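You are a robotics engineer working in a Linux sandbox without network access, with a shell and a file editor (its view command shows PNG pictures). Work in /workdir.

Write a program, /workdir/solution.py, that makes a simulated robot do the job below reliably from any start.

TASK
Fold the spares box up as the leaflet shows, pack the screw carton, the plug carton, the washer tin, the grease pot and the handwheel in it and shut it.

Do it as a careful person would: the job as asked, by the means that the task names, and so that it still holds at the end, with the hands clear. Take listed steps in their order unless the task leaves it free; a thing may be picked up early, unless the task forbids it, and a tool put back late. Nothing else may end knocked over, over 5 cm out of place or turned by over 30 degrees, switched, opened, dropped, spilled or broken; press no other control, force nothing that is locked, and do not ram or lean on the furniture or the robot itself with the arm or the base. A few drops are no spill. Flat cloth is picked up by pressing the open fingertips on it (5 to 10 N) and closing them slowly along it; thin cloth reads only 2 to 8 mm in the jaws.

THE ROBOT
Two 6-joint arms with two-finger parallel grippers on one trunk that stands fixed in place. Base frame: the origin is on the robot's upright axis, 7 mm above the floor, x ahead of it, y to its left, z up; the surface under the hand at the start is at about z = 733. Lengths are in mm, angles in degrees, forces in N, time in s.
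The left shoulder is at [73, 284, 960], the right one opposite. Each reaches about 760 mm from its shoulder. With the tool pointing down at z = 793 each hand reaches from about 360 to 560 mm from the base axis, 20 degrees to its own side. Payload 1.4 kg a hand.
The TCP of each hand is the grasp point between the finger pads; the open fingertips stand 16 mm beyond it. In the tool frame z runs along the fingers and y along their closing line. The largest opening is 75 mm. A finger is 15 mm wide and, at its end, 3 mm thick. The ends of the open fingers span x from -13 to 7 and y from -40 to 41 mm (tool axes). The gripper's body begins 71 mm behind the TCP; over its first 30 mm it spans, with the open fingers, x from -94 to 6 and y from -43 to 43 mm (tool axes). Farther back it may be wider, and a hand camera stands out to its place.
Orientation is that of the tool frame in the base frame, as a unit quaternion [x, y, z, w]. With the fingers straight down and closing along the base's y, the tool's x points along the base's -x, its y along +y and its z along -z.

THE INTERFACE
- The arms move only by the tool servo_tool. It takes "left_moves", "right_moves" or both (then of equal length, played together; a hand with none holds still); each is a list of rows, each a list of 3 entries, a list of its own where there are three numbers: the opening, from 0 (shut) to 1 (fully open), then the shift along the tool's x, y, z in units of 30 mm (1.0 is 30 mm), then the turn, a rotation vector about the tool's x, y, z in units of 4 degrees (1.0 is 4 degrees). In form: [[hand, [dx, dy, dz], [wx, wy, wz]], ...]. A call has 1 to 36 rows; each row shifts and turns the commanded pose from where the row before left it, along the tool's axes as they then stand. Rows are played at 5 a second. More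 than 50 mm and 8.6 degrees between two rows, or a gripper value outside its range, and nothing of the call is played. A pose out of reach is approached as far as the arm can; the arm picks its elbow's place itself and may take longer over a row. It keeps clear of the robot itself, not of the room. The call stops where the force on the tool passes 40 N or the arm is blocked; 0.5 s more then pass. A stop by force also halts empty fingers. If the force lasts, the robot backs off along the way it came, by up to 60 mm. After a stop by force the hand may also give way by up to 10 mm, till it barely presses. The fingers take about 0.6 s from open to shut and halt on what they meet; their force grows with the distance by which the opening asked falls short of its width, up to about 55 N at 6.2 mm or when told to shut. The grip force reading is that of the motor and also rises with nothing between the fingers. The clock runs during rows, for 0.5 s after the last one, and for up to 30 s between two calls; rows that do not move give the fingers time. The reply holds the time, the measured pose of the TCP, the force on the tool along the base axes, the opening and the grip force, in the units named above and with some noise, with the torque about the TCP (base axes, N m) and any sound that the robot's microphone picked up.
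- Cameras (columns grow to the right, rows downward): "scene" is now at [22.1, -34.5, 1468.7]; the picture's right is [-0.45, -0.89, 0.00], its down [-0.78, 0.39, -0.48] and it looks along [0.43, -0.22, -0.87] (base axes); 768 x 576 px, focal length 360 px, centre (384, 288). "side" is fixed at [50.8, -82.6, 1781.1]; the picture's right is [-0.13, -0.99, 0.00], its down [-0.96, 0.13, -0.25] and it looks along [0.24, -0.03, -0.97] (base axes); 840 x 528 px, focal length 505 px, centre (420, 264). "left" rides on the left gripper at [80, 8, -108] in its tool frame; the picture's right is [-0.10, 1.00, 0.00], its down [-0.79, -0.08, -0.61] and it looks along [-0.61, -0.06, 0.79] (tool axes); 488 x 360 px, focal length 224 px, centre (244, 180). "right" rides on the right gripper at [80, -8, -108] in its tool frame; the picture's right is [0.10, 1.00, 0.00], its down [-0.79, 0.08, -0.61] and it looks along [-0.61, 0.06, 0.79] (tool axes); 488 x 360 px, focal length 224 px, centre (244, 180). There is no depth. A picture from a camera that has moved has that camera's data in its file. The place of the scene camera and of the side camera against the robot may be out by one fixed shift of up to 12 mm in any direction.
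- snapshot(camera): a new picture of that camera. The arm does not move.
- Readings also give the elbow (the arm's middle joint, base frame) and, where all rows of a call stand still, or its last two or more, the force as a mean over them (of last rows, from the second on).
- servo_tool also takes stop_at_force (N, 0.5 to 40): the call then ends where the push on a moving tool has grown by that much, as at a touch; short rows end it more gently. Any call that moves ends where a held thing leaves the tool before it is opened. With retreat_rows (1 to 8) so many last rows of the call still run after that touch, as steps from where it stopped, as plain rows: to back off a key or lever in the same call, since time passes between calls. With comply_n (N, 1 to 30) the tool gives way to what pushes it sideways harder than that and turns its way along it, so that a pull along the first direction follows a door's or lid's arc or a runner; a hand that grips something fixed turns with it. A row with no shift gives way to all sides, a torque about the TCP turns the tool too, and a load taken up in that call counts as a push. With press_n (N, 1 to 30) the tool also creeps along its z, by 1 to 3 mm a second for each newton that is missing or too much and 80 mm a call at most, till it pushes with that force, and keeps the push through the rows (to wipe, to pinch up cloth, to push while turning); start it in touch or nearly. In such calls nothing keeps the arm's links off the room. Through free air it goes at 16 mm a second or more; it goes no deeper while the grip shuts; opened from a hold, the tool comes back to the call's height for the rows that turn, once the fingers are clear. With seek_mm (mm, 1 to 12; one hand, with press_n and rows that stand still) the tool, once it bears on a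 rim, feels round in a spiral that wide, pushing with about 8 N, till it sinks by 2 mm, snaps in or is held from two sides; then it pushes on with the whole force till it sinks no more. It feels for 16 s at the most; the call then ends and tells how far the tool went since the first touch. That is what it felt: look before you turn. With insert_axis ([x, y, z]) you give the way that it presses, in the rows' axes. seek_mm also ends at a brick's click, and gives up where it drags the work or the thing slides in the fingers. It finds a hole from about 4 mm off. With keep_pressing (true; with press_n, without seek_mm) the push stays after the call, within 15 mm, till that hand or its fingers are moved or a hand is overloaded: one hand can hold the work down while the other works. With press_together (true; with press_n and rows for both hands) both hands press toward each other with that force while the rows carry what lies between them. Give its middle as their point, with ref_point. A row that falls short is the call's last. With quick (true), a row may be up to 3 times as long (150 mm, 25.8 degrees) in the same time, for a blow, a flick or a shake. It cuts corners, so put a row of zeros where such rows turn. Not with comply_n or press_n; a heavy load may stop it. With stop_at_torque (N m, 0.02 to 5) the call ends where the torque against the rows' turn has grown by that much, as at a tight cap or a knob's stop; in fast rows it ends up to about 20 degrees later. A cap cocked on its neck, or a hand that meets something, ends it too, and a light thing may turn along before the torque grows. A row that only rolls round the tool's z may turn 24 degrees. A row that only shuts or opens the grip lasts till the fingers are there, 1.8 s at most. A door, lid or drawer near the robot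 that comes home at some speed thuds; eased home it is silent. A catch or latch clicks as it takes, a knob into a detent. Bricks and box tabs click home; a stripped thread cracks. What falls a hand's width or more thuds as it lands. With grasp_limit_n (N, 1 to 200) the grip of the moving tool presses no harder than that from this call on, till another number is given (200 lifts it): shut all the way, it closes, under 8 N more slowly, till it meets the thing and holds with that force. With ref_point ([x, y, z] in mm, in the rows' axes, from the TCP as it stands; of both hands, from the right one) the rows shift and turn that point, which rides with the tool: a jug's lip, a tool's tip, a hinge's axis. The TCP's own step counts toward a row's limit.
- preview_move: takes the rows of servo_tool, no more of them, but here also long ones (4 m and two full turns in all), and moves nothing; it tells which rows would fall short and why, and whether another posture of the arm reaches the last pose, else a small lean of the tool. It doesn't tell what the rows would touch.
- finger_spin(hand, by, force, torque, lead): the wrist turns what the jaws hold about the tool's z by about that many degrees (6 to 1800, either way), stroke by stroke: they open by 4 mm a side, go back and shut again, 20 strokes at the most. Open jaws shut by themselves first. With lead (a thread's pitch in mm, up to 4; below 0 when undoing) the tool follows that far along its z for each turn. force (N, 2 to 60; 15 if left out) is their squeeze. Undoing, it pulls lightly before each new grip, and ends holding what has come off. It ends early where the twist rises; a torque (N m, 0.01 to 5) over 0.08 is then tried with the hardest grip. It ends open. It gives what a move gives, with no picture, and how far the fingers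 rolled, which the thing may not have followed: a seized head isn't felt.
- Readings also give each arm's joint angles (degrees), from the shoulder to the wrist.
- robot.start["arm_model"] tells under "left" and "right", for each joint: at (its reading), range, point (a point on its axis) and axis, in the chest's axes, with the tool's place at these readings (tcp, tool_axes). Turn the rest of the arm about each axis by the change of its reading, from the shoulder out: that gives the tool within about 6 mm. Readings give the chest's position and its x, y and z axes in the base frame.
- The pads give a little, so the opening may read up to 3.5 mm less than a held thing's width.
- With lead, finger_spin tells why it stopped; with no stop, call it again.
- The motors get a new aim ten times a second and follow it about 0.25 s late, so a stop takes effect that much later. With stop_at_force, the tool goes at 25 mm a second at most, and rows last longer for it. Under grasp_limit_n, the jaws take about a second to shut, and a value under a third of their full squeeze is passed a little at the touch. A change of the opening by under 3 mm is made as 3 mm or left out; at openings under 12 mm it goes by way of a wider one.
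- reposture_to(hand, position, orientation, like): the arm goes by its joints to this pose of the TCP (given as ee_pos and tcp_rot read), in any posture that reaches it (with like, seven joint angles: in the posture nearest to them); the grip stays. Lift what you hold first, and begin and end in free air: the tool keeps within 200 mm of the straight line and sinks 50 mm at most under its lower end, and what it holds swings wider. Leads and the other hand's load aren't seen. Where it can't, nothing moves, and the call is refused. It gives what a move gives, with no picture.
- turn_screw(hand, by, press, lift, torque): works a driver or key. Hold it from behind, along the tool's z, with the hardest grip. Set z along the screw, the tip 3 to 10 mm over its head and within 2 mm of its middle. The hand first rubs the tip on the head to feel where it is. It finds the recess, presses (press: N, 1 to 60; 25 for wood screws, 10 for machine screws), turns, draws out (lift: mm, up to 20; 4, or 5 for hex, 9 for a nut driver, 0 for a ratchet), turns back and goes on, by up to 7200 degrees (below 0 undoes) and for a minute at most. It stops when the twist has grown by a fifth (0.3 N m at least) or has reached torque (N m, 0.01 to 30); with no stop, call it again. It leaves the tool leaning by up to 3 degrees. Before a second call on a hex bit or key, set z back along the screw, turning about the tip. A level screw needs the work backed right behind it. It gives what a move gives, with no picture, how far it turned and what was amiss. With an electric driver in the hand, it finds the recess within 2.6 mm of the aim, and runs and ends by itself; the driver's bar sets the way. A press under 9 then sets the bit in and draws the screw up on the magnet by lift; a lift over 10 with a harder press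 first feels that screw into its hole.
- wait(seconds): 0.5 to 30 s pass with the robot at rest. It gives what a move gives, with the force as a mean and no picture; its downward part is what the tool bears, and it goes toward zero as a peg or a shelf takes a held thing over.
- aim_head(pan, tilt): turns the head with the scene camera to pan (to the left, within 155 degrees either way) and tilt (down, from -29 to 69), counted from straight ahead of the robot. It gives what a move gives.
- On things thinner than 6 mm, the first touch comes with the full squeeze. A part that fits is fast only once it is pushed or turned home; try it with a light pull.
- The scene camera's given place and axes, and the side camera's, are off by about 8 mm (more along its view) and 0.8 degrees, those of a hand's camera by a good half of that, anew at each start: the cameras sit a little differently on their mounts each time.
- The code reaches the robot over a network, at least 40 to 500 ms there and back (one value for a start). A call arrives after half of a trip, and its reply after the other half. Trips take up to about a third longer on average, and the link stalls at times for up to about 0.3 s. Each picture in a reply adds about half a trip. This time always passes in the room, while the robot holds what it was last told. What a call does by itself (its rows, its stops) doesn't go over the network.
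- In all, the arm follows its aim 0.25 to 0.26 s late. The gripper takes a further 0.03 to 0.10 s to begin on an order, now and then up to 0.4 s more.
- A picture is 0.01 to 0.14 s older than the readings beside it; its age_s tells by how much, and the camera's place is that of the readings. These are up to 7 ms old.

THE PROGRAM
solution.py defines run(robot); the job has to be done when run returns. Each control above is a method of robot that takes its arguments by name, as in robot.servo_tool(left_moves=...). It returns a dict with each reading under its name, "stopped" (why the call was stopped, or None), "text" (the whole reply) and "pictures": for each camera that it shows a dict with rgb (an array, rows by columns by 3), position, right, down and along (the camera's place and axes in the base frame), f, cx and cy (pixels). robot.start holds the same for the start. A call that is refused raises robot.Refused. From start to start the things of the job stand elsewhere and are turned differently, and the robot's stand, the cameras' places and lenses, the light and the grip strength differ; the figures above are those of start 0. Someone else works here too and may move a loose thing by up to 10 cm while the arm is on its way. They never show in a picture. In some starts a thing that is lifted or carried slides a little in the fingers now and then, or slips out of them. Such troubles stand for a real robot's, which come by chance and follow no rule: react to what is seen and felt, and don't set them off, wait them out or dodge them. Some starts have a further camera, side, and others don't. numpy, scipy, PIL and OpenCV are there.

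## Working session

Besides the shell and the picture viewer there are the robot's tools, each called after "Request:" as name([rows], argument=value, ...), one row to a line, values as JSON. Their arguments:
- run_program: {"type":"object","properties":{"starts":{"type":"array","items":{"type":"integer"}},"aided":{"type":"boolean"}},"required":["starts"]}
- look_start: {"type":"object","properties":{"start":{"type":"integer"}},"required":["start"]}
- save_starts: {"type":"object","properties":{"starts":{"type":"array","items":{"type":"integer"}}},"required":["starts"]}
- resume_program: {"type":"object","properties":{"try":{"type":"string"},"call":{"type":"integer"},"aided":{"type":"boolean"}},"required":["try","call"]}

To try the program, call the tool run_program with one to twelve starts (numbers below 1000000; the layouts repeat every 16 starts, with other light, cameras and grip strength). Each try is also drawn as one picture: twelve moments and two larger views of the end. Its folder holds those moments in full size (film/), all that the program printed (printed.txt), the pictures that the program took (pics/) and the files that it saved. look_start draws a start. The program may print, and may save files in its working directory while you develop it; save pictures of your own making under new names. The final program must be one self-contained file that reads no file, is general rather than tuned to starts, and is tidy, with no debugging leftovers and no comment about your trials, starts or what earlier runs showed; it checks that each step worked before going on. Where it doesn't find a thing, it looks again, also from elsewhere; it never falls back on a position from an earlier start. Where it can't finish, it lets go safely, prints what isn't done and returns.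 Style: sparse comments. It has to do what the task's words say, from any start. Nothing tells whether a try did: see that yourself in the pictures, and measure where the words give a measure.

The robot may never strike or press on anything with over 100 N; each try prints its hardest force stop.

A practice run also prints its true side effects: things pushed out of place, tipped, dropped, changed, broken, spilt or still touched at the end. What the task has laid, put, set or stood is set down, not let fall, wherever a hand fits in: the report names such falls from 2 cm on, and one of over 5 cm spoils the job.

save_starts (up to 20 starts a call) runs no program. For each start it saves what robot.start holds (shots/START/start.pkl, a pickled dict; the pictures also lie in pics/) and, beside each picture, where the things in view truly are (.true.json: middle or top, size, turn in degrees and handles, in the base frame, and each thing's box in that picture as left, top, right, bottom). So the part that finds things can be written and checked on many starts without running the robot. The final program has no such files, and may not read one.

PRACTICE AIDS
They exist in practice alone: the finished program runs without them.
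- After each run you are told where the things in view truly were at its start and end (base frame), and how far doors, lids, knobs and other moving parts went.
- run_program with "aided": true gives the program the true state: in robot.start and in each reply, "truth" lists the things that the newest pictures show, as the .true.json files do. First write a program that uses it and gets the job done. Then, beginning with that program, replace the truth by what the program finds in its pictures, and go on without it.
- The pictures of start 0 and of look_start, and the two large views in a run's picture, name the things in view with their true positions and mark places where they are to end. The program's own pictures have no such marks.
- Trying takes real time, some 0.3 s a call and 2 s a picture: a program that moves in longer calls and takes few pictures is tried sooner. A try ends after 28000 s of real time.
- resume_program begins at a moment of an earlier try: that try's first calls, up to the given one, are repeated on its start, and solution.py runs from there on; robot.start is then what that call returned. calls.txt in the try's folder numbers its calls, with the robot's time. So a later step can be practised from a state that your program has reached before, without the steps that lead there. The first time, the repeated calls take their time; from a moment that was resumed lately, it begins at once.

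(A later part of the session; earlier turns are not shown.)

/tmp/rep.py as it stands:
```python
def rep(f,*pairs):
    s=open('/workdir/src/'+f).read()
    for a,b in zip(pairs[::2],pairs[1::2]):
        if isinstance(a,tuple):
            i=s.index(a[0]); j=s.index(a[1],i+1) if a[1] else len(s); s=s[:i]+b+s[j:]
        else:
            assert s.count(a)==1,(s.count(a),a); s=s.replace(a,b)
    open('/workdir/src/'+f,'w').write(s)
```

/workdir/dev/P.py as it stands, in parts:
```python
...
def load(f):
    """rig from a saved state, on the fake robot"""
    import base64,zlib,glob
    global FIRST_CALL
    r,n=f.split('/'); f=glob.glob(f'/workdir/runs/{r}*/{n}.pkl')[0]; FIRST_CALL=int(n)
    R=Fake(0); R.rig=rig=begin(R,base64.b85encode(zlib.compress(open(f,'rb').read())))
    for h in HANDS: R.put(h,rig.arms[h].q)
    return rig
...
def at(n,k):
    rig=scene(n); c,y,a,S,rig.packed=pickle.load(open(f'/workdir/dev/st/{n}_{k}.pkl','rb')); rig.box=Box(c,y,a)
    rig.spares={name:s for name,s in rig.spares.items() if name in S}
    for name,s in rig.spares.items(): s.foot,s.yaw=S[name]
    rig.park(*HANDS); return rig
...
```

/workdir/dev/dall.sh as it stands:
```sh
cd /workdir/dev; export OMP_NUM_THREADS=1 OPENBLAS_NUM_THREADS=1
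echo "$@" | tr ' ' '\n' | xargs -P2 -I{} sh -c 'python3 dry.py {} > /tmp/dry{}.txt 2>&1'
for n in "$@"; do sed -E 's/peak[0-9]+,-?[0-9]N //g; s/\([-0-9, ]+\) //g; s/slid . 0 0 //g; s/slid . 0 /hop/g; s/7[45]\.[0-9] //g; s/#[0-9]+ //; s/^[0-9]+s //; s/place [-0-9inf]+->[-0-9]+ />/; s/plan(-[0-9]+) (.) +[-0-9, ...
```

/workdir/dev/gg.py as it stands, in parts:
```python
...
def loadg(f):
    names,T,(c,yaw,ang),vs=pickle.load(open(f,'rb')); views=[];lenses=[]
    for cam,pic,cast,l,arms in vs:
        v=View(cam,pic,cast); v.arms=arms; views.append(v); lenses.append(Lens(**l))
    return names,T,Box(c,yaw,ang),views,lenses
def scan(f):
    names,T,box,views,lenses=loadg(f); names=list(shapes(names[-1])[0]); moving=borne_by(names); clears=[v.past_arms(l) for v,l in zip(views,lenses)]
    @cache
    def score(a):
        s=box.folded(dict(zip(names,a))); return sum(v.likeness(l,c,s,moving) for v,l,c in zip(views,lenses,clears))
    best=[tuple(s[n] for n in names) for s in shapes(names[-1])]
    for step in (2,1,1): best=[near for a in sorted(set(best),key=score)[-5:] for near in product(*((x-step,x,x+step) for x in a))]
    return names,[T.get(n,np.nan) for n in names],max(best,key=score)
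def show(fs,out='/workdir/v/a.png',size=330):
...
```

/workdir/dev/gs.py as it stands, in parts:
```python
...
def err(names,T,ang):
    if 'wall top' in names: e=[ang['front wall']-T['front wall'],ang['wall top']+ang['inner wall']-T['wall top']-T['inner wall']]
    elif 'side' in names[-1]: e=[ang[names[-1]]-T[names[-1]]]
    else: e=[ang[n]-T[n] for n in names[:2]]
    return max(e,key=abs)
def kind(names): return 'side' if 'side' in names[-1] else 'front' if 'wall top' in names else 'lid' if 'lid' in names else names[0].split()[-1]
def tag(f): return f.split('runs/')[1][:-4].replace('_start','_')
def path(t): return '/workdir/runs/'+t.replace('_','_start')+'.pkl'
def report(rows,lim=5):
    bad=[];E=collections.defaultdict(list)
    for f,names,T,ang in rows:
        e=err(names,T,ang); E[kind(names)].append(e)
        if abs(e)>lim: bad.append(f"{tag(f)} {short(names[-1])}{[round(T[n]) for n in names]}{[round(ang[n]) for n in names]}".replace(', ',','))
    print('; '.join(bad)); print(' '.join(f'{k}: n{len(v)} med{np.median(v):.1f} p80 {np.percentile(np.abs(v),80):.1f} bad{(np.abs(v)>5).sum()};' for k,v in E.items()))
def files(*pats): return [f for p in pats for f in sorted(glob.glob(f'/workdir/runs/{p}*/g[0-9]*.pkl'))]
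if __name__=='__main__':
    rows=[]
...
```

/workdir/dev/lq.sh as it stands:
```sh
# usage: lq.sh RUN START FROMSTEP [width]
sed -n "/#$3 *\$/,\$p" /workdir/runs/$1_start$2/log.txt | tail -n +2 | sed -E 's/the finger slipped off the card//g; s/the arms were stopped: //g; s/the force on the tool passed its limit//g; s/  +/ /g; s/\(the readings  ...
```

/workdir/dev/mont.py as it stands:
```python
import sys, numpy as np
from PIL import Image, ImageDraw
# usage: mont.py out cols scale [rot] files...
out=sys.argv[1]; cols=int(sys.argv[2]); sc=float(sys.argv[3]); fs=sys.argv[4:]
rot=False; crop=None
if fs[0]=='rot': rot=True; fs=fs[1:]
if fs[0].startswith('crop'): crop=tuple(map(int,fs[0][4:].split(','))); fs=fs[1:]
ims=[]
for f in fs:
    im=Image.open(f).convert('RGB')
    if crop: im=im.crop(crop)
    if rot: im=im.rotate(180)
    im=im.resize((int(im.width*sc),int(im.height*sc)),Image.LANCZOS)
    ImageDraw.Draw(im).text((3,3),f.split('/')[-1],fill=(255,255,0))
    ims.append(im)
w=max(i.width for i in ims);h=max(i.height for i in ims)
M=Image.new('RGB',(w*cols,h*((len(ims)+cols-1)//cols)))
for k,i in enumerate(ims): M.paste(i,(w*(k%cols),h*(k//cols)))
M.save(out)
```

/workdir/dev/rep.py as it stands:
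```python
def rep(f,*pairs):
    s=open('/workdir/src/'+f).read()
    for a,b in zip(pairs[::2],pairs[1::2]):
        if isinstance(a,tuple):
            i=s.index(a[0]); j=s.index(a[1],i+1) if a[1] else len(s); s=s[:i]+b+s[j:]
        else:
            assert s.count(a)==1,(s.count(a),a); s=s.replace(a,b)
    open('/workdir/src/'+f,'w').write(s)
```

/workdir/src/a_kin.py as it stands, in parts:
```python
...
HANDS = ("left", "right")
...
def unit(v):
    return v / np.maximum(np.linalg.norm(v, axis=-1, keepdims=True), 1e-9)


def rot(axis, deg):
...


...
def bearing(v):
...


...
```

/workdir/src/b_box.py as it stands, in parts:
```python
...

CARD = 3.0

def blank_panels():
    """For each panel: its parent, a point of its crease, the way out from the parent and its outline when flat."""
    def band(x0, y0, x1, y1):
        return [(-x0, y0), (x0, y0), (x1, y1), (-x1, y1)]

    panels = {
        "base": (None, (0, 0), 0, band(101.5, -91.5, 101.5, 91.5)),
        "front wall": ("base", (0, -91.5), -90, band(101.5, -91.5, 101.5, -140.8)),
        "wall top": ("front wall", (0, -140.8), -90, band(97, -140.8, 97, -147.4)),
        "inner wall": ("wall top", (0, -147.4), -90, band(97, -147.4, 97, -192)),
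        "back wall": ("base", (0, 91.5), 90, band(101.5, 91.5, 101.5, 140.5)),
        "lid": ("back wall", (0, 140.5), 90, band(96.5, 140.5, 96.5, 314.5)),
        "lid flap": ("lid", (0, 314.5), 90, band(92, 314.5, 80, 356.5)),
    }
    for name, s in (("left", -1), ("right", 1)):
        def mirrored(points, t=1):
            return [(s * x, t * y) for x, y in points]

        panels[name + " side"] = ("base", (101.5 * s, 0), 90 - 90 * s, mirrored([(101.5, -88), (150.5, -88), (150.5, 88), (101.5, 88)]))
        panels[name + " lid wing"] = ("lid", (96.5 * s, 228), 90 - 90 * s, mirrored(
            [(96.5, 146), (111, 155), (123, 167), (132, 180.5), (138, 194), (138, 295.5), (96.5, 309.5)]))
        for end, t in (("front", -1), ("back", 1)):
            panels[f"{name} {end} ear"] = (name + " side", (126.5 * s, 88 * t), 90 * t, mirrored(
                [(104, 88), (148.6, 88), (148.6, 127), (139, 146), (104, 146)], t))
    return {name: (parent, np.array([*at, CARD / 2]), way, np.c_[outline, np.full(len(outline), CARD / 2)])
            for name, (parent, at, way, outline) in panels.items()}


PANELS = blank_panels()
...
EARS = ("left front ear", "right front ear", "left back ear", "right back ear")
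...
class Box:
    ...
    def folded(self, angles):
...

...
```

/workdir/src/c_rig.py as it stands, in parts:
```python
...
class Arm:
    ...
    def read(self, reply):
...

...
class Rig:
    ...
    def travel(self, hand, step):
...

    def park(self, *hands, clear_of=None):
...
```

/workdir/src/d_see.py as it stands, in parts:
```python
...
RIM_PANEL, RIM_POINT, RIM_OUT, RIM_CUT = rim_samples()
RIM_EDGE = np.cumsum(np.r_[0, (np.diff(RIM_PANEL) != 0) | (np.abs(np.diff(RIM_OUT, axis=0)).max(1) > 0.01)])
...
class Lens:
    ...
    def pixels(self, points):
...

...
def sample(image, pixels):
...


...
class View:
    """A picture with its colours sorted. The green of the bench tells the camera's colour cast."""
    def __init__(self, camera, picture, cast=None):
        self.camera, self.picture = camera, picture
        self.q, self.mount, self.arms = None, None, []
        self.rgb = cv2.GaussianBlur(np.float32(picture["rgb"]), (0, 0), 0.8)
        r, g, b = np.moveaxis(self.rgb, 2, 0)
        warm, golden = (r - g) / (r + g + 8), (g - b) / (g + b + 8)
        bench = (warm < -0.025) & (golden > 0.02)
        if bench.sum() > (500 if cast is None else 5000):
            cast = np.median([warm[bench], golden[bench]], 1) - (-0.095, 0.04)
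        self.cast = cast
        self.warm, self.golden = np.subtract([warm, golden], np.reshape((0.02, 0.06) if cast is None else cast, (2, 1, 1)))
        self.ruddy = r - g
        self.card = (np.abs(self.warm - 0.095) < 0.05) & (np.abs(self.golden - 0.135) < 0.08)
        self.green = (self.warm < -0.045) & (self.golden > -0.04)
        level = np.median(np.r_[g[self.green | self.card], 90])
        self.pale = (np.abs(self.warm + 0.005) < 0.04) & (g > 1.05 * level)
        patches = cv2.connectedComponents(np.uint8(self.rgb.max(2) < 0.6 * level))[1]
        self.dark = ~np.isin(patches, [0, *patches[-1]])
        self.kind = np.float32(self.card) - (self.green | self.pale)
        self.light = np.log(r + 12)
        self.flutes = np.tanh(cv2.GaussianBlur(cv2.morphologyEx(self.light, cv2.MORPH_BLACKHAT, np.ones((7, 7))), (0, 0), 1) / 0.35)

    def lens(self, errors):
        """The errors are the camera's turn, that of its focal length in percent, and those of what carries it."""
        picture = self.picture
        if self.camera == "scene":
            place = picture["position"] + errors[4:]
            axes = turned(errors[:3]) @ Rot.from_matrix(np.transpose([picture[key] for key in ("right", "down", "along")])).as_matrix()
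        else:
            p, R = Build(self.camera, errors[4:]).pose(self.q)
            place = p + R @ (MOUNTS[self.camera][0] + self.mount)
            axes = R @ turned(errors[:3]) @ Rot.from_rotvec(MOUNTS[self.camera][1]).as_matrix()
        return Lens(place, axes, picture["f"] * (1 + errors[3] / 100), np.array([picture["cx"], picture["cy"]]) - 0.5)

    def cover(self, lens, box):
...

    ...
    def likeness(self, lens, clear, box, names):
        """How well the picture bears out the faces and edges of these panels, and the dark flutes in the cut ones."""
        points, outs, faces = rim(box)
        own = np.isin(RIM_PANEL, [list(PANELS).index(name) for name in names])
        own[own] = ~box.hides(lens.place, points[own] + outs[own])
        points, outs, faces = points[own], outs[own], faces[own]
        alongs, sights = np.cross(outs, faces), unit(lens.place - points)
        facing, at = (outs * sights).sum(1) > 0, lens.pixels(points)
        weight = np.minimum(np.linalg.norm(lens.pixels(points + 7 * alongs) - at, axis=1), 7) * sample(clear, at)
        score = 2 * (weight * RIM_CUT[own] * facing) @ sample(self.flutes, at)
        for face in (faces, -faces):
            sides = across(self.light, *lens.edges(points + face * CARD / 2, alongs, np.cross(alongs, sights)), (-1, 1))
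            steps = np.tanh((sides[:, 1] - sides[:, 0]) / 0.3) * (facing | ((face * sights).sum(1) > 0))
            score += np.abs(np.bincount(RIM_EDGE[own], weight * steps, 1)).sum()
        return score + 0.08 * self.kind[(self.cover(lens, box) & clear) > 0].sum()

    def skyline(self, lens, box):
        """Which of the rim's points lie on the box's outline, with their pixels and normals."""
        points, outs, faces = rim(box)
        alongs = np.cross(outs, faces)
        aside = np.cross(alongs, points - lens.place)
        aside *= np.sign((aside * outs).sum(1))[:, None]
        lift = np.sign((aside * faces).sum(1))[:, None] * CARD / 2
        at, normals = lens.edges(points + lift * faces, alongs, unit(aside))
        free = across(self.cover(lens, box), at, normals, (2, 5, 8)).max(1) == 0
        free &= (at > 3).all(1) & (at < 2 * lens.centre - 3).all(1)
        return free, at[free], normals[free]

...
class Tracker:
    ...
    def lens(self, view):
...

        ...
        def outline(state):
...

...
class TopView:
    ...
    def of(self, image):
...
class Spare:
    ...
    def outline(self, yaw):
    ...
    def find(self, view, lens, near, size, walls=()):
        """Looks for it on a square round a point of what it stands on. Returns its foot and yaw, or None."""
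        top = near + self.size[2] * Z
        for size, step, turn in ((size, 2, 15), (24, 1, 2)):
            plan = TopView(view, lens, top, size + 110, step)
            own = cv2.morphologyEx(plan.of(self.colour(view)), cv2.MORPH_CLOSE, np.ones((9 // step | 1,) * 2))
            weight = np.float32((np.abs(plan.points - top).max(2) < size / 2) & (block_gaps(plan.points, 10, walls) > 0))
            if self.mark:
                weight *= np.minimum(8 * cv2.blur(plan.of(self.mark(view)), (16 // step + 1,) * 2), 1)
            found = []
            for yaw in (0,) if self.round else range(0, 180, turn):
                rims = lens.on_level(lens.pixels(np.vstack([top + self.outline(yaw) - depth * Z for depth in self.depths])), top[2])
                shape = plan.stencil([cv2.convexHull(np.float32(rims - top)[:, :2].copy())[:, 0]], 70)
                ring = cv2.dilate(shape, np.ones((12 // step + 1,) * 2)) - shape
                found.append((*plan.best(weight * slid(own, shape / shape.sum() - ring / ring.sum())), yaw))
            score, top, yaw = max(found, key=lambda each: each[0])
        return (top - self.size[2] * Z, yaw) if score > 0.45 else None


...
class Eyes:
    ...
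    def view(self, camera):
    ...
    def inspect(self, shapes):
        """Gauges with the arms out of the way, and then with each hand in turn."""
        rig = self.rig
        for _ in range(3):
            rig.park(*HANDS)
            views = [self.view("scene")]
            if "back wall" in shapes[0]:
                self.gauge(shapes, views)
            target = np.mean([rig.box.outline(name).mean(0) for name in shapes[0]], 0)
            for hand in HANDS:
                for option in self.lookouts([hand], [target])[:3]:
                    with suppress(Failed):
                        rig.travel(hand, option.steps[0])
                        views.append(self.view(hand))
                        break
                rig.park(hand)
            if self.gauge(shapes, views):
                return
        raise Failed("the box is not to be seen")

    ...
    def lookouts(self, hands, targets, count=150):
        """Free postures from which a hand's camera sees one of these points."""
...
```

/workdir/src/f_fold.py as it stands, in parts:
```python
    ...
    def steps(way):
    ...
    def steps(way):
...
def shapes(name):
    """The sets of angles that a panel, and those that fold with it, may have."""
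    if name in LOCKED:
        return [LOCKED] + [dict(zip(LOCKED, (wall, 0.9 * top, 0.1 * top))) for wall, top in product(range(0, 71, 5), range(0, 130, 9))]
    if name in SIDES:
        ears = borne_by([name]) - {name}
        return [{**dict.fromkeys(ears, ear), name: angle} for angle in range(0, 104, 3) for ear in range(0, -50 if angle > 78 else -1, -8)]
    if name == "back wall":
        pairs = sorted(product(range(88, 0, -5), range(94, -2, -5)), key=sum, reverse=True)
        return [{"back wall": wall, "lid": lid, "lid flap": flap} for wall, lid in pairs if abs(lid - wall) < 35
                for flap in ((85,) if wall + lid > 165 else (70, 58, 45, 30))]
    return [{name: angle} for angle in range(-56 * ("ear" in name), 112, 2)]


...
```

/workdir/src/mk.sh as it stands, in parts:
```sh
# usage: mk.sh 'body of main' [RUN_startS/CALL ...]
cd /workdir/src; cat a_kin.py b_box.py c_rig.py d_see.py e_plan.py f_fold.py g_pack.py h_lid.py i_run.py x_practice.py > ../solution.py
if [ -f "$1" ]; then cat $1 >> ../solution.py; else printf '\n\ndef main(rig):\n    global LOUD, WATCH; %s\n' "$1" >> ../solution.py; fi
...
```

```bash
cd /workdir/dev; python3 - <<'E'
from rep import rep
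rep('d_see.py',('        self.flutes = np.tanh','\n    def lens(self, errors)'),'',
'''        score = 2 * (weight * RIM_CUT[own] * facing) @ sample(self.flutes, at)
''','''        near = points + np.multiply.outer(np.arange(-1.5, 2) * FLUTE / 4, alongs)
        waves = (sample(self.light, lens.pixels(near)) * np.exp(2j * np.pi / FLUTE * (near * alongs).sum(2))).mean(0)
        signs = [3 * waves / (np.abs(waves) + 0.05) * RIM_CUT[own] * facing]
''',('            steps = np.tanh((sides','    def skyline'),'''            signs.append(np.tanh((sides[:, 1] - sides[:, 0]) / 0.3) * (facing | ((face * sights).sum(1) > 0)))
        by_edge = weight * signs @ (RIM_EDGE[own, None] == np.unique(RIM_EDGE[own]))
        return np.abs(by_edge).sum() + 0.16 * self.kind[(self.cover(lens, box) & clear) > 0].sum()

''','and the dark flutes in the cut ones','and the row of flutes in the cut ones')
rep('b_box.py','CARD = 3.0','CARD, FLUTE = 3.0, 7.7')
rep('f_fold.py','''    return [{name: angle} for angle in range(-56 * ("ear" in name), 112, 2)]''','''    if name in EARS:
        return [{PANELS[name][0]: side, name: angle} for angle, side in product(range(-56, 112, 3), range(76, 95, 3))]
    return [{name: angle} for angle in range(0, 112, 2)]''')
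s=open('gs.py').read().replace("elif 'side' in names[-1]: e","elif 'side' in names[-1] or 'ear' in names[-1]: e").replace("names[0].split()[-1]","names[-1].split()[-1]"); open('gs.py','w').write(s)
E
cat > gt.py <<'E'
from gg import *
from gs import path,files,kind,report
from multiprocessing import Pool
def one(f):
    names,T=pickle.load(open(f,'rb'))[:2]
    if kind(names) not in sys.argv[1] or any(n not in T for n in names): return
    n,t,b=scan(f); return f,n,T,dict(zip(n,b))
if __name__=='__main__': report([r for r in Pool(2).map(one,files(*sys.argv[2:]),1) if r],7)
E
time OMP_NUM_THREADS=1 OPENBLAS_NUM_THREADS=1 python3 gt.py ear,front,wing,flap 12 13
```

```text
121_1/g1107 iw[59,27,80][43,70,7]; 121_1/g1169 iw[56,37,80][44,74,5]; 121_1/g1227 iw[58,37,80][44,81,9]; 121_12/g518 iw[51,26,2][52,14,1]; 121_13/g549 iw[0,0,0][6,-4,-4]; 121_13/g578 iw[0,0,0][-3,12,1]; 121_13/g626 iw[51,25,2][57,15,-1]; 121_14/g868 iw[53,30,66][47,92,11]; 121_3/g945 iw[67,3,0][36,4,-2]; 121_3/g951 iw[67,3,0][42,21,5]; 121_3/g957 iw[67,3,0][94,78,104]; 121_5/g617 iw[64,24,1][69,17,0]; 121_5/g955 rlw[6][56]; 121_6/g1021 iw[7,48,1][13,29,8]; 121_6/g551 iw[0,0,0][3,10,5]; 121_6/g708 iw[6,45,0][13,23,5]; 121_6/g791 iw[6,45,0][13,28,7]; 121_6/g868 iw[6,46,0][14,32,8]; 121_8/g1004 iw[61,97,3][59,47,7]; 121_8/g1151 iw[22,90,2][49,101,10]; 121_8/g706 iw[59,1,2][45,12,2]; 121_8/g809 iw[60,97,-4][41,63,6]; 121_8/g873 iw[61,97,-2][56,56,2]; 121_8/g937 iw[61,97,2][59,47,2]; 129_3/g638 iw[9,0,0][5,11,-3]
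front: n54 med0.3 p80 20.0 bad29; ear: n39 med-0.3 p80 2.9 bad0; flap: n12 med-2.7 p80 4.7 bad2; wing: n24 med-1.5 p80 3.1 bad1;
real	2m55.767s
user	5m25.940s
sys	0m1.263s
```

```bash
cd /workdir/dev; python3 - <<'E'
from gg import *
from gs import path
show([path(t) for t in ('121_6/g708','121_8/g937','121_12/g518')],size=400)
E
```

```text
(no output)
```

View /workdir/v/a.png

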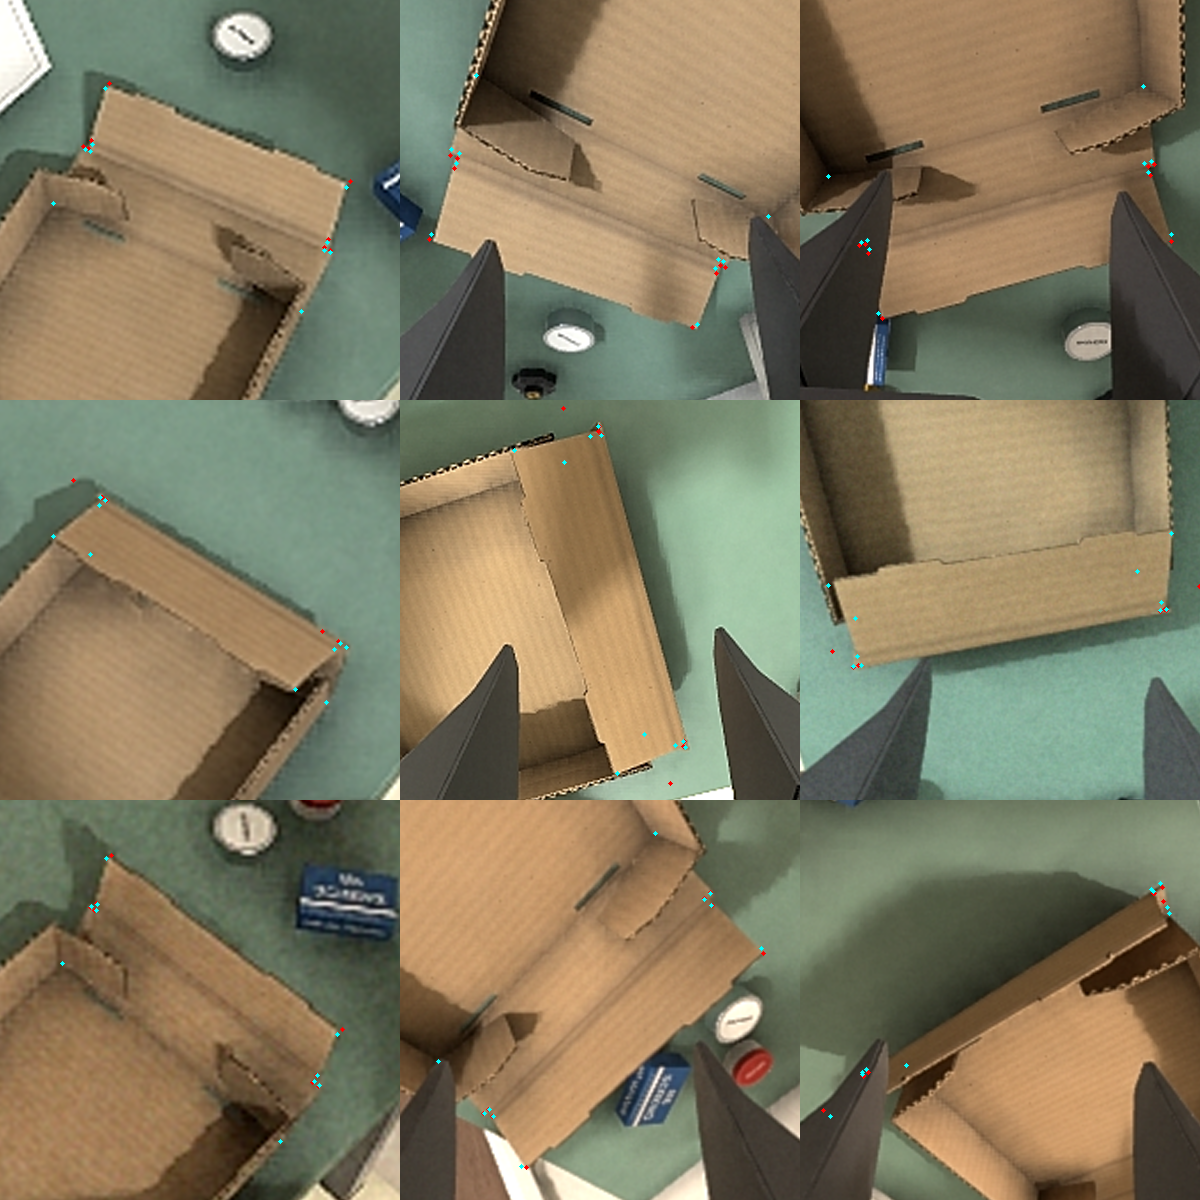

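```bash
cd /workdir/dev; python3 - <<'E'
from gg import *
from gs import path
for t in ('121_13/g549','121_6/g551'):
    names,T,box,views,lenses=loadg(path(t)); box=box.folded(dict.fromkeys(names,0))
    for v,l in zip(views[1:],lenses[1:]):
        xs=np.arange(-90,91,5); ys=np.arange(-185,-205,-0.25)
        P_=np.array([[box.at(x,y,3) for y in ys] for x in xs]); r=sample(v.ruddy,l.pixels(P_)); r=(r-r[:,-1:])/(r[:,:1]-r[:,-1:]+1e-6)
        e=r.sum(1)/4; print(' '.join('%.0f'%x for x in np.clip(e-np.median(e[14:23]),-9,9)),np.median(e[14:23])+185)
E
```

```text
1 1 1 1 3 3 3 3 3 3 3 0 0 0 0 0 0 0 0 -0 -0 -0 -0 -0 -0 -0 1 3 3 3 3 3 2 0 -0 -0 -0 193.3439
0 1 0 0 2 3 3 3 3 3 3 1 0 0 0 0 0 0 -0 0 -0 -0 -0 -0 0 0 1 3 3 3 3 3 3 1 -0 -0 -0 194.60594
-1 -1 -1 -1 1 1 1 1 1 1 1 0 -0 0 -0 -0 0 0 -0 -0 0 0 0 -0 -0 -0 2 3 3 3 3 3 3 0 -0 -0 -0 194.7417
1 0 0 1 3 3 3 3 3 3 3 1 0 -0 0 0 -0 0 -0 0 0 -0 -0 -0 -0 0 2 2 2 2 2 3 2 -0 -1 -1 -1 194.3392
```

```bash
cd /workdir/dev; python3 - <<'E'
from gg import *
from gs import path,files
def edge(v,l,box,xs,y0,s):
    ys=y0+s*np.arange(-8,8,0.25); px=l.pixels(np.array([[box.at(x,y,3) for y in ys] for x in xs]))
    if not((sample(v.kind,px[:,0])>0.5).all() and (sample(v.kind,px[:,-1])<-0.5).all()): return np.nan
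    r=sample(v.ruddy,px); r=(r-r[:,-1:])/(r[:,:1]-r[:,-1:]+1e-6); return np.median(r.sum(1)/4)-8
n=0
for f in files('121_start4','121_start0','121_start7','121_start15')[::3]:
    names,T,box,views,lenses=loadg(f)
    for v,l in zip(views,lenses):
        e=[edge(v,l,box,(-20,0,20),-192,-1),edge(v,l,box,(-55,55),-195,-1),edge(v,l,box,(-125,-115),-146,-1),edge(v,l,box,(125,115),-146,-1),edge(v,l,box,(-20,20),356.5,1)]
        if np.isfinite(e[0]) and np.isfinite(e[2:4]).any() and n<14: n+=1; print(v.camera[0],np.round(e,1),end='; ')
E
```

```text
s [ 0.1  0.1 -0.2  0.3  nan]; s [0.2 0.2 0.1 0.1 nan]; s [0.4 0.4 0.  0.2 nan]; s [0.2 0.1 0.1 0.2 nan]; s [-0.  -0.1  0.1  0.2 -0.2]; l [0.4 nan nan 0.4 nan]; s [-0.2 -0.3 -0.8 -0.6  nan]; s [0.7 0.6 2.9 0.3 nan]; s [0.6 0.7 nan 0.3 nan]; l [1.1 nan nan 0.5 nan]; s [-0.1 -0.2  2.  -0.2  nan]; s [-0.1  nan  0.2  nan  nan]; s [0.  nan 0.2 nan nan]; s [ 0.   0.2 -0.2  nan  nan]; 
```

```bash
cd /workdir/dev; python3 - <<'E'
from rep import rep
rep('b_box.py','''    def band(x0, y0, x1, y1):
        return [(-x0, y0), (x0, y0), (x1, y1), (-x1, y1)]
''','''    def band(*right_half):
        half = np.reshape(right_half, (-1, 2))
        return np.vstack([half, half[::-1] * (-1, 1)])
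''','band(97, -147.4, 97, -192)','band(97, -147.4, 97, -192, 72, -192, 72, -195, 38, -195, 38, -192)')
rep('d_see.py',('            target = np.mean([rig.box.outline(name)','                rig.park(hand)\n            if self.gauge'),'''            target = np.mean([rig.box.outline(name).mean(0) for name in shapes[0]], 0)
            for hand in HANDS:
                sights = unit(target - [self.tracker.lens(view).place for view in views])
                for option in sorted(self.lookouts([hand], [target]), key=lambda option: max(sights @ unit(target - option.steps[0].p)))[:3]:
                    with suppress(Failed):
                        rig.travel(hand, option.steps[0])
                        views.append(self.view(hand))
                        break
''','"""Gauges with the arms out of the way, and then with each hand in turn."""','"""Gauges from three sides: with the arms out of the way, and then with each hand in turn."""')
E
sh lq.sh 121 5 11 900; cat ../src/a_kin.py | sed -n 1,60p
```

```text
<l@1121> plan-7 l (0, -1, 0) -0,118 g 11/13/13 => [-5 5] 1 l11/13 lf71/66 llw85/100 #12 
<bw@1158> place -110->-15 480,0,14 slid r 4 4 plan-9 l (0, -1, -20) 0,10 g 15/14/14,15/16/17,65/64/65 g 15/14/14,15/16/17,65/64/65 => [-6 5] 1 bw15/14 l15/17 llw85/99 lfe90/86 #13 
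<bw@1205> place -150->-16 460,-20,53 slid r 5 5 plan-12 r (0, -1, -10) 0,139 Dr lag [-4 5 2] lag [-6 4 2] lag [-5 2 4] lag [-5 1 3] g 15/42/43,49/54/52,66/49/49 g 47/42/42,49/54/53,66/64/65 => [-3 5] 0 bw47/42 l49/53 llw85/99 lfe90/86 lbe86/77 rbe86/78 
<bw@1278> plan-10 r (-30, -1, -20) 0,139 lag [-4 2 -0] lag [-11 12 13] lag [-23 23 31] FAILED the lid does not come down GLOST [0, 0, 0, 0, 36, 0, 11, 0] [190, 35, 42, 32, 20, 28, 13] g 47/42/43,49/55/54,65/67/67 g 48/42/42,49/55/54,65/62/63 => [-3 4] 0 bw48/42 l49/54 llw85/99 lfe90/86 lbe86/77 rlw85/91 rbe86/77 
<bw@1311> place -150->-15 500,-60,36 slid r 5 5 plan-19 r (-30, -1, -30) 0,139 lag [-3 3 -1] lag [-4 16 14] lag [ 2 24 29] FAILED the lid does not come down [1344 thud, thud, thud] GLOST [0, 0, 0, 0, 0, 0, 0, 0] [30, 33, 51, 33, 17, 23, 23] g 47/76/76,49/88/88,65/26/26 g 47/76/76,49/91/91,65/24/24 GLOST [33, 33, 34, 51, 57, 66, 66, 0] g 47/74/74,49/16/16,65/-0/0 g 47/75/76,49/68/68,65/27/27 g 47/74/75,49/89/89,65/26/26 UNSURE 30 [0] GLOST [34, 34, 34, 54, 73, 81, 70, 0] g 47/72/72,49/18/18,65/-0/0 <err@1363> ERR Failed('the box is not to be seen') ['job:2157', 'fold:1724', 'inspect:1132'] 

"""Folds the spares box, packs the five spares in it and shuts it. Lengths in mm, angles in degrees."""
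import re
from contextlib import contextmanager, suppress
from copy import copy, deepcopy
from functools import cache, partial
from itertools import product

import cv2
import numpy as np
from scipy.ndimage import map_coordinates
from scipy.optimize import least_squares
from scipy.sparse.csgraph import dijkstra
from scipy.spatial.transform import Rotation as Rot


class Failed(Exception):
    """A step could not be done."""


# ---------------------------------------------------------------- kinematics

HANDS = ("left", "right")
SIDE = {"left": 1.0, "right": -1.0}
OTHER = {"left": "right", "right": "left"}
X, Y, Z = np.eye(3)
DOWN = np.diag([-1.0, 1.0, -1.0])
TIP = 16.0 * Z
OPEN = 75.0
Q_LOW = np.array([-148.0, -88, 30, -88, 2, -118])
Q_HIGH = np.array([173.0, 118, 175, 88, 178, 118])


def unit(v):
    return v / np.maximum(np.linalg.norm(v, axis=-1, keepdims=True), 1e-9)


def rot(axis, deg):
    x, y, z = axis
    K, angle = np.array([[0, -z, y], [z, 0, -x], [-y, x, 0]]), np.radians(deg)[..., None, None]
    return np.eye(3) + np.sin(angle) * K + (1 - np.cos(angle)) * (K @ K)


def turned(vector):
    return Rot.from_rotvec(vector, degrees=True).as_matrix()


def heading(deg):
    return np.array([np.cos(np.radians(deg)), np.sin(np.radians(deg)), 0.0])


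def bearing(v):
    return np.degrees(np.arctan2(v[1], v[0]))


def wrap(deg, period=360.0):
    return (deg + period / 2) % period - period / 2


def leaning(yaw, toward=0.0, lean=0.0):
    """The tool down and turned by yaw, its fingers then swung toward a bearing."""
```

```bash
cd /workdir/dev; grep -h "<p@" ../runs/121_start5/log.txt | cut -c1-900; sed -n '724,729p' ../runs/121_start5/calls.txt | tr '\n' ';'; cat ../runs/121_start5/spots.txt | grep " h " | head -8; cat dry.py; (sh dall.sh 0 1 2 3 4 5 6 7 8 9 10 11 12 13 14 15 > /tmp/dall.txt 2>&1 &)
```

```text
1528s <p@692> place -150->-44 340,100,53 slid l 4 4 plan-37 r   | washer tin lookr 1 held lift 4.0 | handwheel lookr 12 [727 STOP stopped in row 2 (right hand): the force on the tool passed its limit ] [] FAILED the arms were stopped: stopped in row 2 (right hand): the force on the tool passed its limit at 40 N (the readings are from after the stop); the commanded pose is now the measured one DRIFT right [ 0.2  0.2  0.1 -0.4  0.7  0.6] | grease pot lookr 5 held lift 3.0 | plug carton lookr 4 held lift 5.0 | screw carton lookl 6 held draw 276.0 lookr 10 held lift 2.0 | handwheel lookr 8 held lift 10.0 #8 
724 1349.9 s wait;725 1349.9 s snapshot;726 1352.4 s servo_tool;727 1353.9 s servo_tool;728 1355.7 s servo_tool;729 1357.7 s servo_tool;9 h scene 1.0 2.0 854 58 475.0 -53.0
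50 h scene -1.0 1.0 848 58 475.0 -53.0
247 h scene 1.0 2.0 848 58 475.0 -53.0
380 h scene -0.0 2.0 847 58 475.0 -53.0
488 h scene -1.0 3.0 847 58 475.0 -53.0
694 h scene -0.0 6.0 847 58 475.0 -53.0
722 h right 10.0 10.0 234 68 475.0 -53.0
736 h scene -1.0 4.0 853 58 487.0 -46.0
import P,sys
P.blind()
a,b=int(P.os.environ.get("FROM",0)),int(P.os.environ.get("TO",14))
for n in map(int,sys.argv[1:]):
    rig=P.at(n,a) if a else P.scene(n); print(f'== {n}',end='')
    try:
        for k in range(a,b): P.keep(rig,n,k); _,f,*args=P.JOB[k+1]; f(rig,*args)
        P.keep(rig,n,b)
    except P.Failed as e: print('ERR',e)
```

```bash
cd /workdir/runs; for f in 105_*/spots.txt 11*/spots.txt 12*/spots.txt; do awk -v f=${f%/*} '{print f,$0}' $f; done | awk '{e=sqrt($5*$5+$6*$6); k=$3" "($4=="scene"?"s":"h"); n[k]++; s[k]+=e; if(e>8){b[k]++; if($4!="scene") printf "%s %s %s %s %d,%d d%d a%d; ",$1,$2,$3,$4,$5,$6,$7,$8}} END{print ""; for(k in n) printf "%s n%d %.1f bad%d; ",k,n[k],s[k]/n[k],b[k]}' | sed 's/_start/_/g'; ls 121_start5/pics | grep png | awk -F_ '$1>715 && $1<730'
```

```text
111_9 681 h right -17,-3 d277 a36; 111_9 694 h right -19,-2 d300 a33; 111_9 707 h right -17,-1 d306 a32; 121_12 663 pc right -7,4 d156 a32; 121_13 83 h left -8,-1 d192 a49; 121_5 722 h right 10,10 d234 a68; 121_5 769 sc left -2,12 d269 a34; 121_5 778 sc left -9,4 d179 a29; 121_5 782 sc right 0,11 d202 a45; 121_5 797 h right 1,10 d230 a68; 
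h s n103 2.7 bad0; h h n20 6.9 bad6; sc s n95 2.8 bad0; sc h n22 4.0 bad3; wt s n95 3.6 bad0; gp s n96 3.0 bad0; pc s n96 2.5 bad0; wt h n18 3.5 bad0; gp h n15 3.0 bad0; pc h n20 3.0 bad1; 721_scene.png
724_left.png
728_right.pngawk: fatal: cannot open file `105_*/spots.txt' for reading: No such file or directory
```

```bash
cd /workdir/runs/121_start5; awk '$3!="scene"' spots.txt | tr '\n' ';'; python3 - <<'E'
import glob,os
snaps=[int(l.split()[0]) for l in open('calls.txt') if 'snapshot' in l]
pics=sorted(glob.glob('pics/*.png'),key=lambda f:int(os.path.basename(f).split('_')[0])); pics=[p for p in pics if not p.startswith('pics/000')]
print(len(snaps),len(pics)); m=dict(zip(snaps,pics)); fs=[m[k] for k in (722,797) ]; print(fs)
os.system('python3 /workdir/dev/mont.py /workdir/v/a.png 2 1.3 '+' '.join(fs))
E
```

```text
383 wt left 2.0 1.0 196 46 636.0 151.0;394 wt left -3.0 -1.0 176 50 417.0 -26.0;708 wt right -4.0 1.0 221 70 417.0 -26.0;719 wt right -4.0 2.0 210 68 305.0 122.0;722 h right 10.0 10.0 234 68 475.0 -53.0;740 gp right 2.0 3.0 207 51 564.0 -89.0;751 gp right 2.0 2.0 194 54 355.0 156.0;754 pc right 2.0 5.0 200 45 627.0 -152.0;765 pc right -2.0 3.0 190 46 405.0 105.0;769 sc left -2.0 12.0 269 34 690.0 -38.0;778 sc left -9.0 4.0 179 29 595.0 -97.0;782 sc right -0.0 11.0 202 45 595.0 -97.0;793 sc right 3.0 2.0 192 47 349.0 42.0;797 h right 1.0 10.0 230 68 487.0 -46.0;808 h right 1.0 -3.0 221 69 295.0 72.0;268 268
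['pics/759_right.png', 'pics/834_right.png']
```

View /workdir/v/a.png

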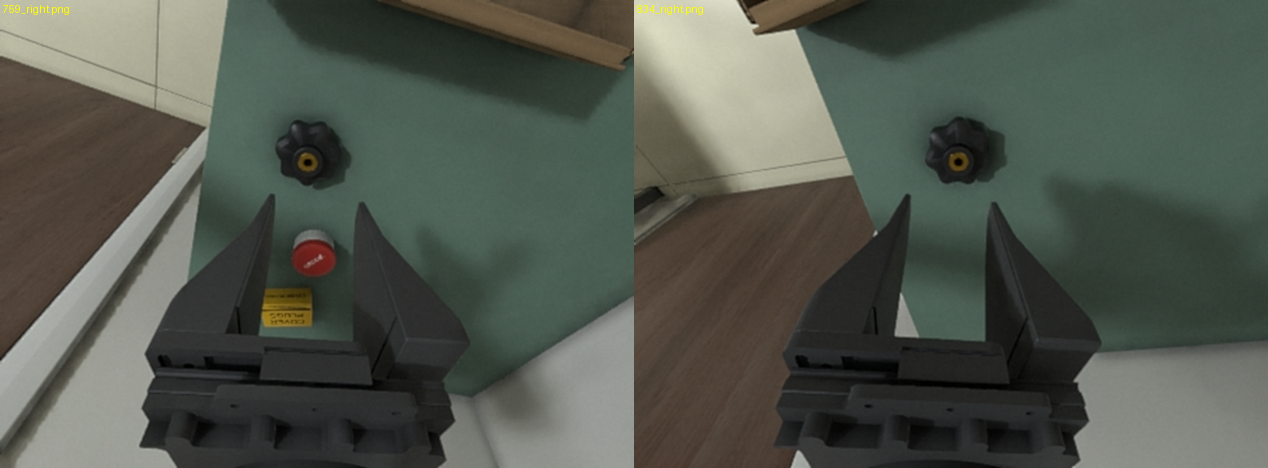

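```bash
cd /workdir/dev; python3 - <<'E'
from rep import rep
rep('d_see.py','''        return (top - self.size[2] * Z, yaw) if score > 0.45 else None''','''        if self.mark and score > 0.45:
            marked = plan.of(self.mark(view)) * own * (np.linalg.norm(plan.points - top, axis=2) < 19) + 1e-9
            top = np.tensordot(marked, plan.points) / marked.sum(dtype=float)
        return (top - self.size[2] * Z, yaw) if score > 0.45 else None''')
E
python3 - <<'E'
from P import *
import json,glob
from PIL import Image
old={}; exec(open('/workdir/src/old/r128/d_see.py').read(),old:=dict(globals()))
for run in sorted(glob.glob('/workdir/runs/1[12]*/spots.txt')):
    d=os.path.dirname(run); snaps=[int(l.split()[0]) for l in open(d+'/calls.txt') if 'snapshot' in l]
    pics=[p for p in sorted(glob.glob(d+'/pics/*.png'),key=lambda f:int(os.path.basename(f).split('_')[0])) if '/000' not in p]
    m=dict(zip(snaps[::-1],pics[::-1]))
    for l in open(run):
        n,k,cam,ex,ey,_,_,x,y=l.split()
        if k!='h' or cam=='scene' and int(n)%4: continue
        f=m[int(n)]; J={k:np.array(v) for k,v in json.load(open(f[:-3]+'json')).items()}; J['rgb']=np.array(Image.open(f).convert('RGB'))
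        v=View('scene',J); lens=v.lens(np.zeros(7)); near=np.array([float(x),float(y),740])
        a,b=(S()['handwheel'].find(v,lens,near,120) for S in (old['spares'],spares))
        if a and b: print(cam[0],ex,ey,((b[0]-a[0])@rot(Z,bearing(near-lens.place)))[:2].round(),end='; ')
E
```

```text
s -1.0 -2.0 [-2.  3.]; r -4.0 -1.0 [8. 5.]; r -3.0 -0.0 [ 3. -3.]; s 1.0 5.0 [ 0. -1.]; s -2.0 -0.0 [-4.  2.]; s -1.0 -0.0 [-6.  6.]; s 0.0 2.0 [-2.  1.]; r 0.0 3.0 [-2.  1.]; r -3.0 3.0 [-4.  1.]; r -1.0 5.0 [0. 1.]; r 0.0 5.0 [-1.  1.]; l -5.0 3.0 [-2. -2.]; l -8.0 -1.0 [ 0. -0.]; s -3.0 1.0 [-2.  3.]; r 2.0 2.0 [-1.  1.]; r -3.0 1.0 [ 1. -1.]; r -2.0 -1.0 [-0. -0.]; r 2.0 -2.0 [-0.  2.]; s -1.0 -1.0 [-6.  0.]; s -3.0 -1.0 [-1. -3.]; s -2.0 -2.0 [-3. -4.]; s -2.0 -1.0 [-5. -1.]; s -0.0 2.0 [ 2. -1.]; s -1.0 3.0 [ 4. -2.]; r 10.0 10.0 [-3. -6.]; s -1.0 4.0 [-2. -2.]; r 1.0 10.0 [-1. -7.]; r 1.0 -3.0 [-5.  0.]; s -2.0 1.0 [-8.  0.]; s -3.0 1.0 [-8.  1.]; s -1.0 1.0 [-2.  1.]; s -2.0 1.0 [-9.  5.]; 
```

```bash
cd /workdir/dev; python3 - <<'E'
from rep import rep
rep('d_see.py',('        if self.mark and score > 0.45:','            top = np.tensordot'),'''        for reach in (13, 10) if self.mark and view.camera in HANDS else ():
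            marked = plan.of(self.mark(view)) * (np.linalg.norm(plan.points - top, axis=2) < reach) + 1e-9
''')
E
cat > hw.py <<'E'
from P import *
import json,glob
from PIL import Image
old={}; exec(open('/workdir/src/old/r128/d_see.py').read(),old:=dict(globals())); ims=[]
for run in sorted(glob.glob('/workdir/runs/1[12]*/spots.txt')):
    d=os.path.dirname(run); snaps=[int(l.split()[0]) for l in open(d+'/calls.txt') if 'snapshot' in l]
    pics=[p for p in sorted(glob.glob(d+'/pics/*.png'),key=lambda f:int(os.path.basename(f).split('_')[0])) if '/000' not in p]
    m=dict(zip(snaps[::-1],pics[::-1]))
    for l in open(run):
        n,k,cam,ex,ey,_,_,x,y=l.split()
        if k!='h' or cam=='scene': continue
        f=m[int(n)]; J={k:np.array(v) for k,v in json.load(open(f[:-3]+'json')).items()}; J['rgb']=np.array(Image.open(f).convert('RGB'))
        v=View('scene',J); lens=v.lens(np.zeros(7)); near=np.array([float(x),float(y),740]); v.camera=cam
        a,b=(S()['handwheel'].find(v,lens,near,120) for S in (old['spares'],spares))
        if a and b:
            c=lens.pixels(a[0]+18*Z); M=np.array([[1.5,0,60-1.5*c[0]],[0,1.5,60-1.5*c[1]]]); im=cv2.warpAffine(J['rgb'],M,(120,120))
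            for p,col in ((a,(255,0,0)),(b,(0,255,255))): cv2.circle(im,tuple(map(int,lens.pixels(p[0]+24*Z)*1.5+M[:,2])),2,col,-1)
            ims.append(im)
ims=ims[:14]; cv2.imwrite('/workdir/v/a.png',np.vstack([np.hstack(ims[:7]),np.hstack(ims[7:])])[...,::-1])
E
python3 hw.py
```

```text
(no output)
```

View /workdir/v/a.png

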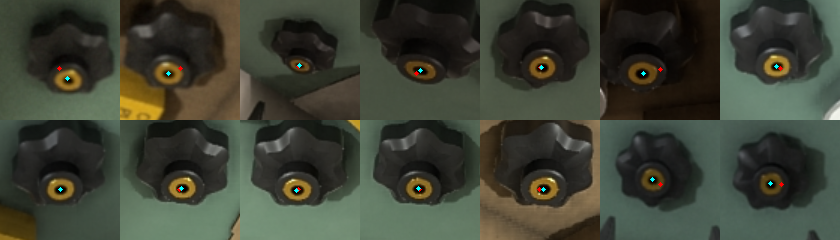

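```bash
for i in $(seq 57); do pgrep -f dry.py >/dev/null || break; sleep 10; done; cat /tmp/dall.txt | cut -c1-420; ls -la /tmp/dry*.txt | awk '{print $8,$9}' | tr '\n' ' '
```

```text
18:04 /tmp/dry0.txt 18:05 /tmp/dry1.txt 18:14 /tmp/dry10.txt 18:14 /tmp/dry11.txt 18:14 /tmp/dry12.txt 14:57 /tmp/dry13.txt 14:57 /tmp/dry14.txt 14:57 /tmp/dry15.txt 18:06 /tmp/dry2.txt 18:06 /tmp/dry3.txt 18:08 /tmp/dry4.txt 18:08 /tmp/dry5.txt 18:10 /tmp/dry6.txt 18:10 /tmp/dry7.txt 18:13 /tmp/dry8.txt 18:14 /tmp/dry9.txt 
```

```bash
for i in $(seq 57); do pgrep -f dry.py >/dev/null || break; sleep 10; done; sed -E 's/ +/ /g; s/> [0-9]+,[-0-9]+,[-0-9]+/>/g; s/(carton|handwheel|tin|pot) //g; s/\| //g; s/-//g' /tmp/dall.txt | cut -c1-330
```

```text
== 0 ls >400,60,4 39l rs >340,200,46 34l lfe 18r rfe 33l lbe >440,100,4 27l rbe >360,140,16 30l wt 22r wt 20r 4l 4l 20r p >360,40,56 27r 31 26 26 32 15 lf >380,0,6 62l rlw >420,0,6 50l llw >320,0,24 46l l 9l bw 9l bw >340,60,16 12r lag 

== 1 rs >290,120,40 37l ls >340,180,60 51r lfe 18r rfe >340,160,40 24l lbe >420,100,10 aside 20 aside 22 36l rbe 27l wt >380,0,20 aside draw 21 aside draw CANNOT PACK 21r wt 25r 4l 4l 25r p 30r 19 draw 37 42 61 draw 15 lf >560,100,50 44l rlw 26l llw 32r l 5l bw >480,40,20 14l bw >480,40,60 8r lag 

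== 2 ls 32r rs >340,120,69 32l lfe 20r rfe 31l lbe >340,200,89 59r rbe >340,200,39 36l wt >340,180,1 27r wt 26r 4l 9l 26r p >380,60,39 27r 17 24 26 32 13 lf >480,100,29 52l rlw 44l llw >580,200,59 26r l 6l bw >480,100,19 22l bw 12r lag 

== 3 ls >360,70,67 aside 16 8r rs 25l lfe 21r rfe 22l lbe >400,140,67 54r rbe 34l wt >320,100,17 22r wt 19r 4l 12l 19r p >320,100,67 27r 26 49 23 14 draw 32 lf >560,120,47 45l rlw 30l llw 31r l 5l bw >480,40,17 14l bw >480,60,57 8r lag 

== 4 ls 31r rs >340,40,50 52l lfe 21r rfe 17l lbe >460,120,30 aside 18 aside 10 34r rbe 24l wt >360,20,30 aside draw 22 25r wt 22r 4l 4l 22r p 33l 14 36 39 40 draw 34 lf >580,140,50 46l rlw 29l llw 26r l 6l bw >440,80,10 15l bw >440,100,50 6r lag 

== 5 rs 25l ls >360,160,60 40r lfe 19r rfe 24l lbe >360,160,90 54r rbe >380,180,60 35l wt >320,160,20 20r wt 24r 4l 10l 24r p >340,100,70 27r 9 25 33 54 draw 42 lf >560,60,50 40l rlw 21l llw 32r l 5l bw >520,60,20 22l bw >500,60,60 13r lag 

== 6 ls 20r rs 43l lfe 20r rfe 23l lbe >420,100,51 40r rbe >340,60,51 35l wt >340,60,31 30r wt 26r 4l 5l 26r p >380,20,31 27r 27 24 24 42 draw 14 lf >580,160,41 53l rlw >540,80,61 19l llw 44r l 6l bw >460,0,31 18l bw >400,80,31 6r lag 

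== 7 ls >350,120,42 18r rs 38l lfe 19r rfe 28l lbe >420,60,42 aside 16 aside 23 43r rbe 31l wt >340,80,22 aside 20 25r wt 28r 4l 5l 28r p >340,80,62 27r 27 25 29 39 draw 31 lf >540,120,42 45l rlw 34l llw 33r l 6l bw >500,80,12 15l bw >480,80,52 10r lag 

== 8 ls >370,10,49 aside 16 aside 20 aside 36 9r rs 44l lfe 16r rfe 35l lbe >440,80,49 aside 17 aside draw draw 25 38r rbe 42l wt >360,40,29 38r wt 23r 4l 4l 23r p 35r draw CANNOT PACK 10 30 draw draw draw draw draw CANNOT PACK 38 lf >580,160,39 54l rlw >580,80,69 16l llw 35r l 8l bw >500,20,29 22l bw >500,120,29 11r lag 

== 9 ls >360,60,56 aside 16 aside draw 21 14r rs >340,40,36 43l lfe 18r rfe 34l lbe >480,40,66 aside 27 aside 16 38r rbe 34l wt >320,40,36 aside 36 aside 20 38r wt 28r 4l 5l 28r p >360,20,46 27r 21 40 30 24 draw 15 lf >540,180,36 place 70>59 540,140,36 58l rlw >580,80,66 19l llw 30r l 6l bw >460,0,36 26l bw 13r lag 

== 10 rs >300,70,45 26l ls >340,100,55 38r lfe 20r rfe 36l lbe >420,60,65 aside 24 51r rbe 34l wt >320,0,25 aside 20 aside 13 34r wt 32r 4l 9l 32r p 35r 22 15 draw 30 draw 26 draw 34 lf >560,80,55 48l rlw 37l llw 39r l 6l bw >400,20,25 16l bw 14r lag 

== 11 ls 20r rs >340,0,38 55l lfe 18r rfe 26l lbe >500,40,78 aside 23 aside 15 33r rbe 26l wt place 150>inf None wt place 150>inf None wt place 150>inf None wt place 150>inf None wt place 150>inf None wt place 150>inf None wt place 150>inf None ERR the inner wall could not be folded: the hands cannot get at the box 

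== 12 ls 19r rs >340,0,34 58l lfe 18r rfe 27l lbe >420,0,64 aside 18 47r rbe 34l wt >320,60,34 32r wt 28r 4l 5l 28r p >400,0,34 27r 19 26 24 draw 18 draw 36 lf >580,260,44 58l rlw >580,120,84 15l llw 27r l 20r bw >500,140,134 24r bw >460,40,124 13l lag 

== 13 ls 42r rs >340,60,45 aside 18 40l lfe 19r rfe 27l lbe >420,80,55 aside 15 45r rbe >380,60,55 35l wt >320,0,25 32r wt 26r 4l 9l 26r p 33r 26 34 14 51 draw 31 lf >560,180,45 hop76 52l rlw >560,100,75 19l llw >580,0,105 31r l 8r bw >500,60,155 16r bw >440,0,125 12l lag 

== 14 rs 37l ls >360,100,60 31r lfe 21r rfe >340,100,50 22l lbe >420,100,50 41r rbe 37l wt >320,20,30 25r wt 26r 4l 7l 26r p 33r 19 draw 26 32 draw 33 draw 15 lf >440,140,10 place 84>39 520,160,40 53l rlw 34l llw 39r l 6l bw >440,100,10 15l bw >440,100,50 6r lag 

== 15 rs 34l ls >320,120,69 29r lfe 20r rfe >320,100,69 33l lbe >460,60,49 aside draw 16 aside 16 38r rbe >460,20,49 26l wt place 150>inf None wt place 150>inf None wt place 150>inf None wt place 150>inf None wt place 150>inf None wt place 150>inf None wt place 150>inf None ERR the inner wall could not be folded: the hands canno
```

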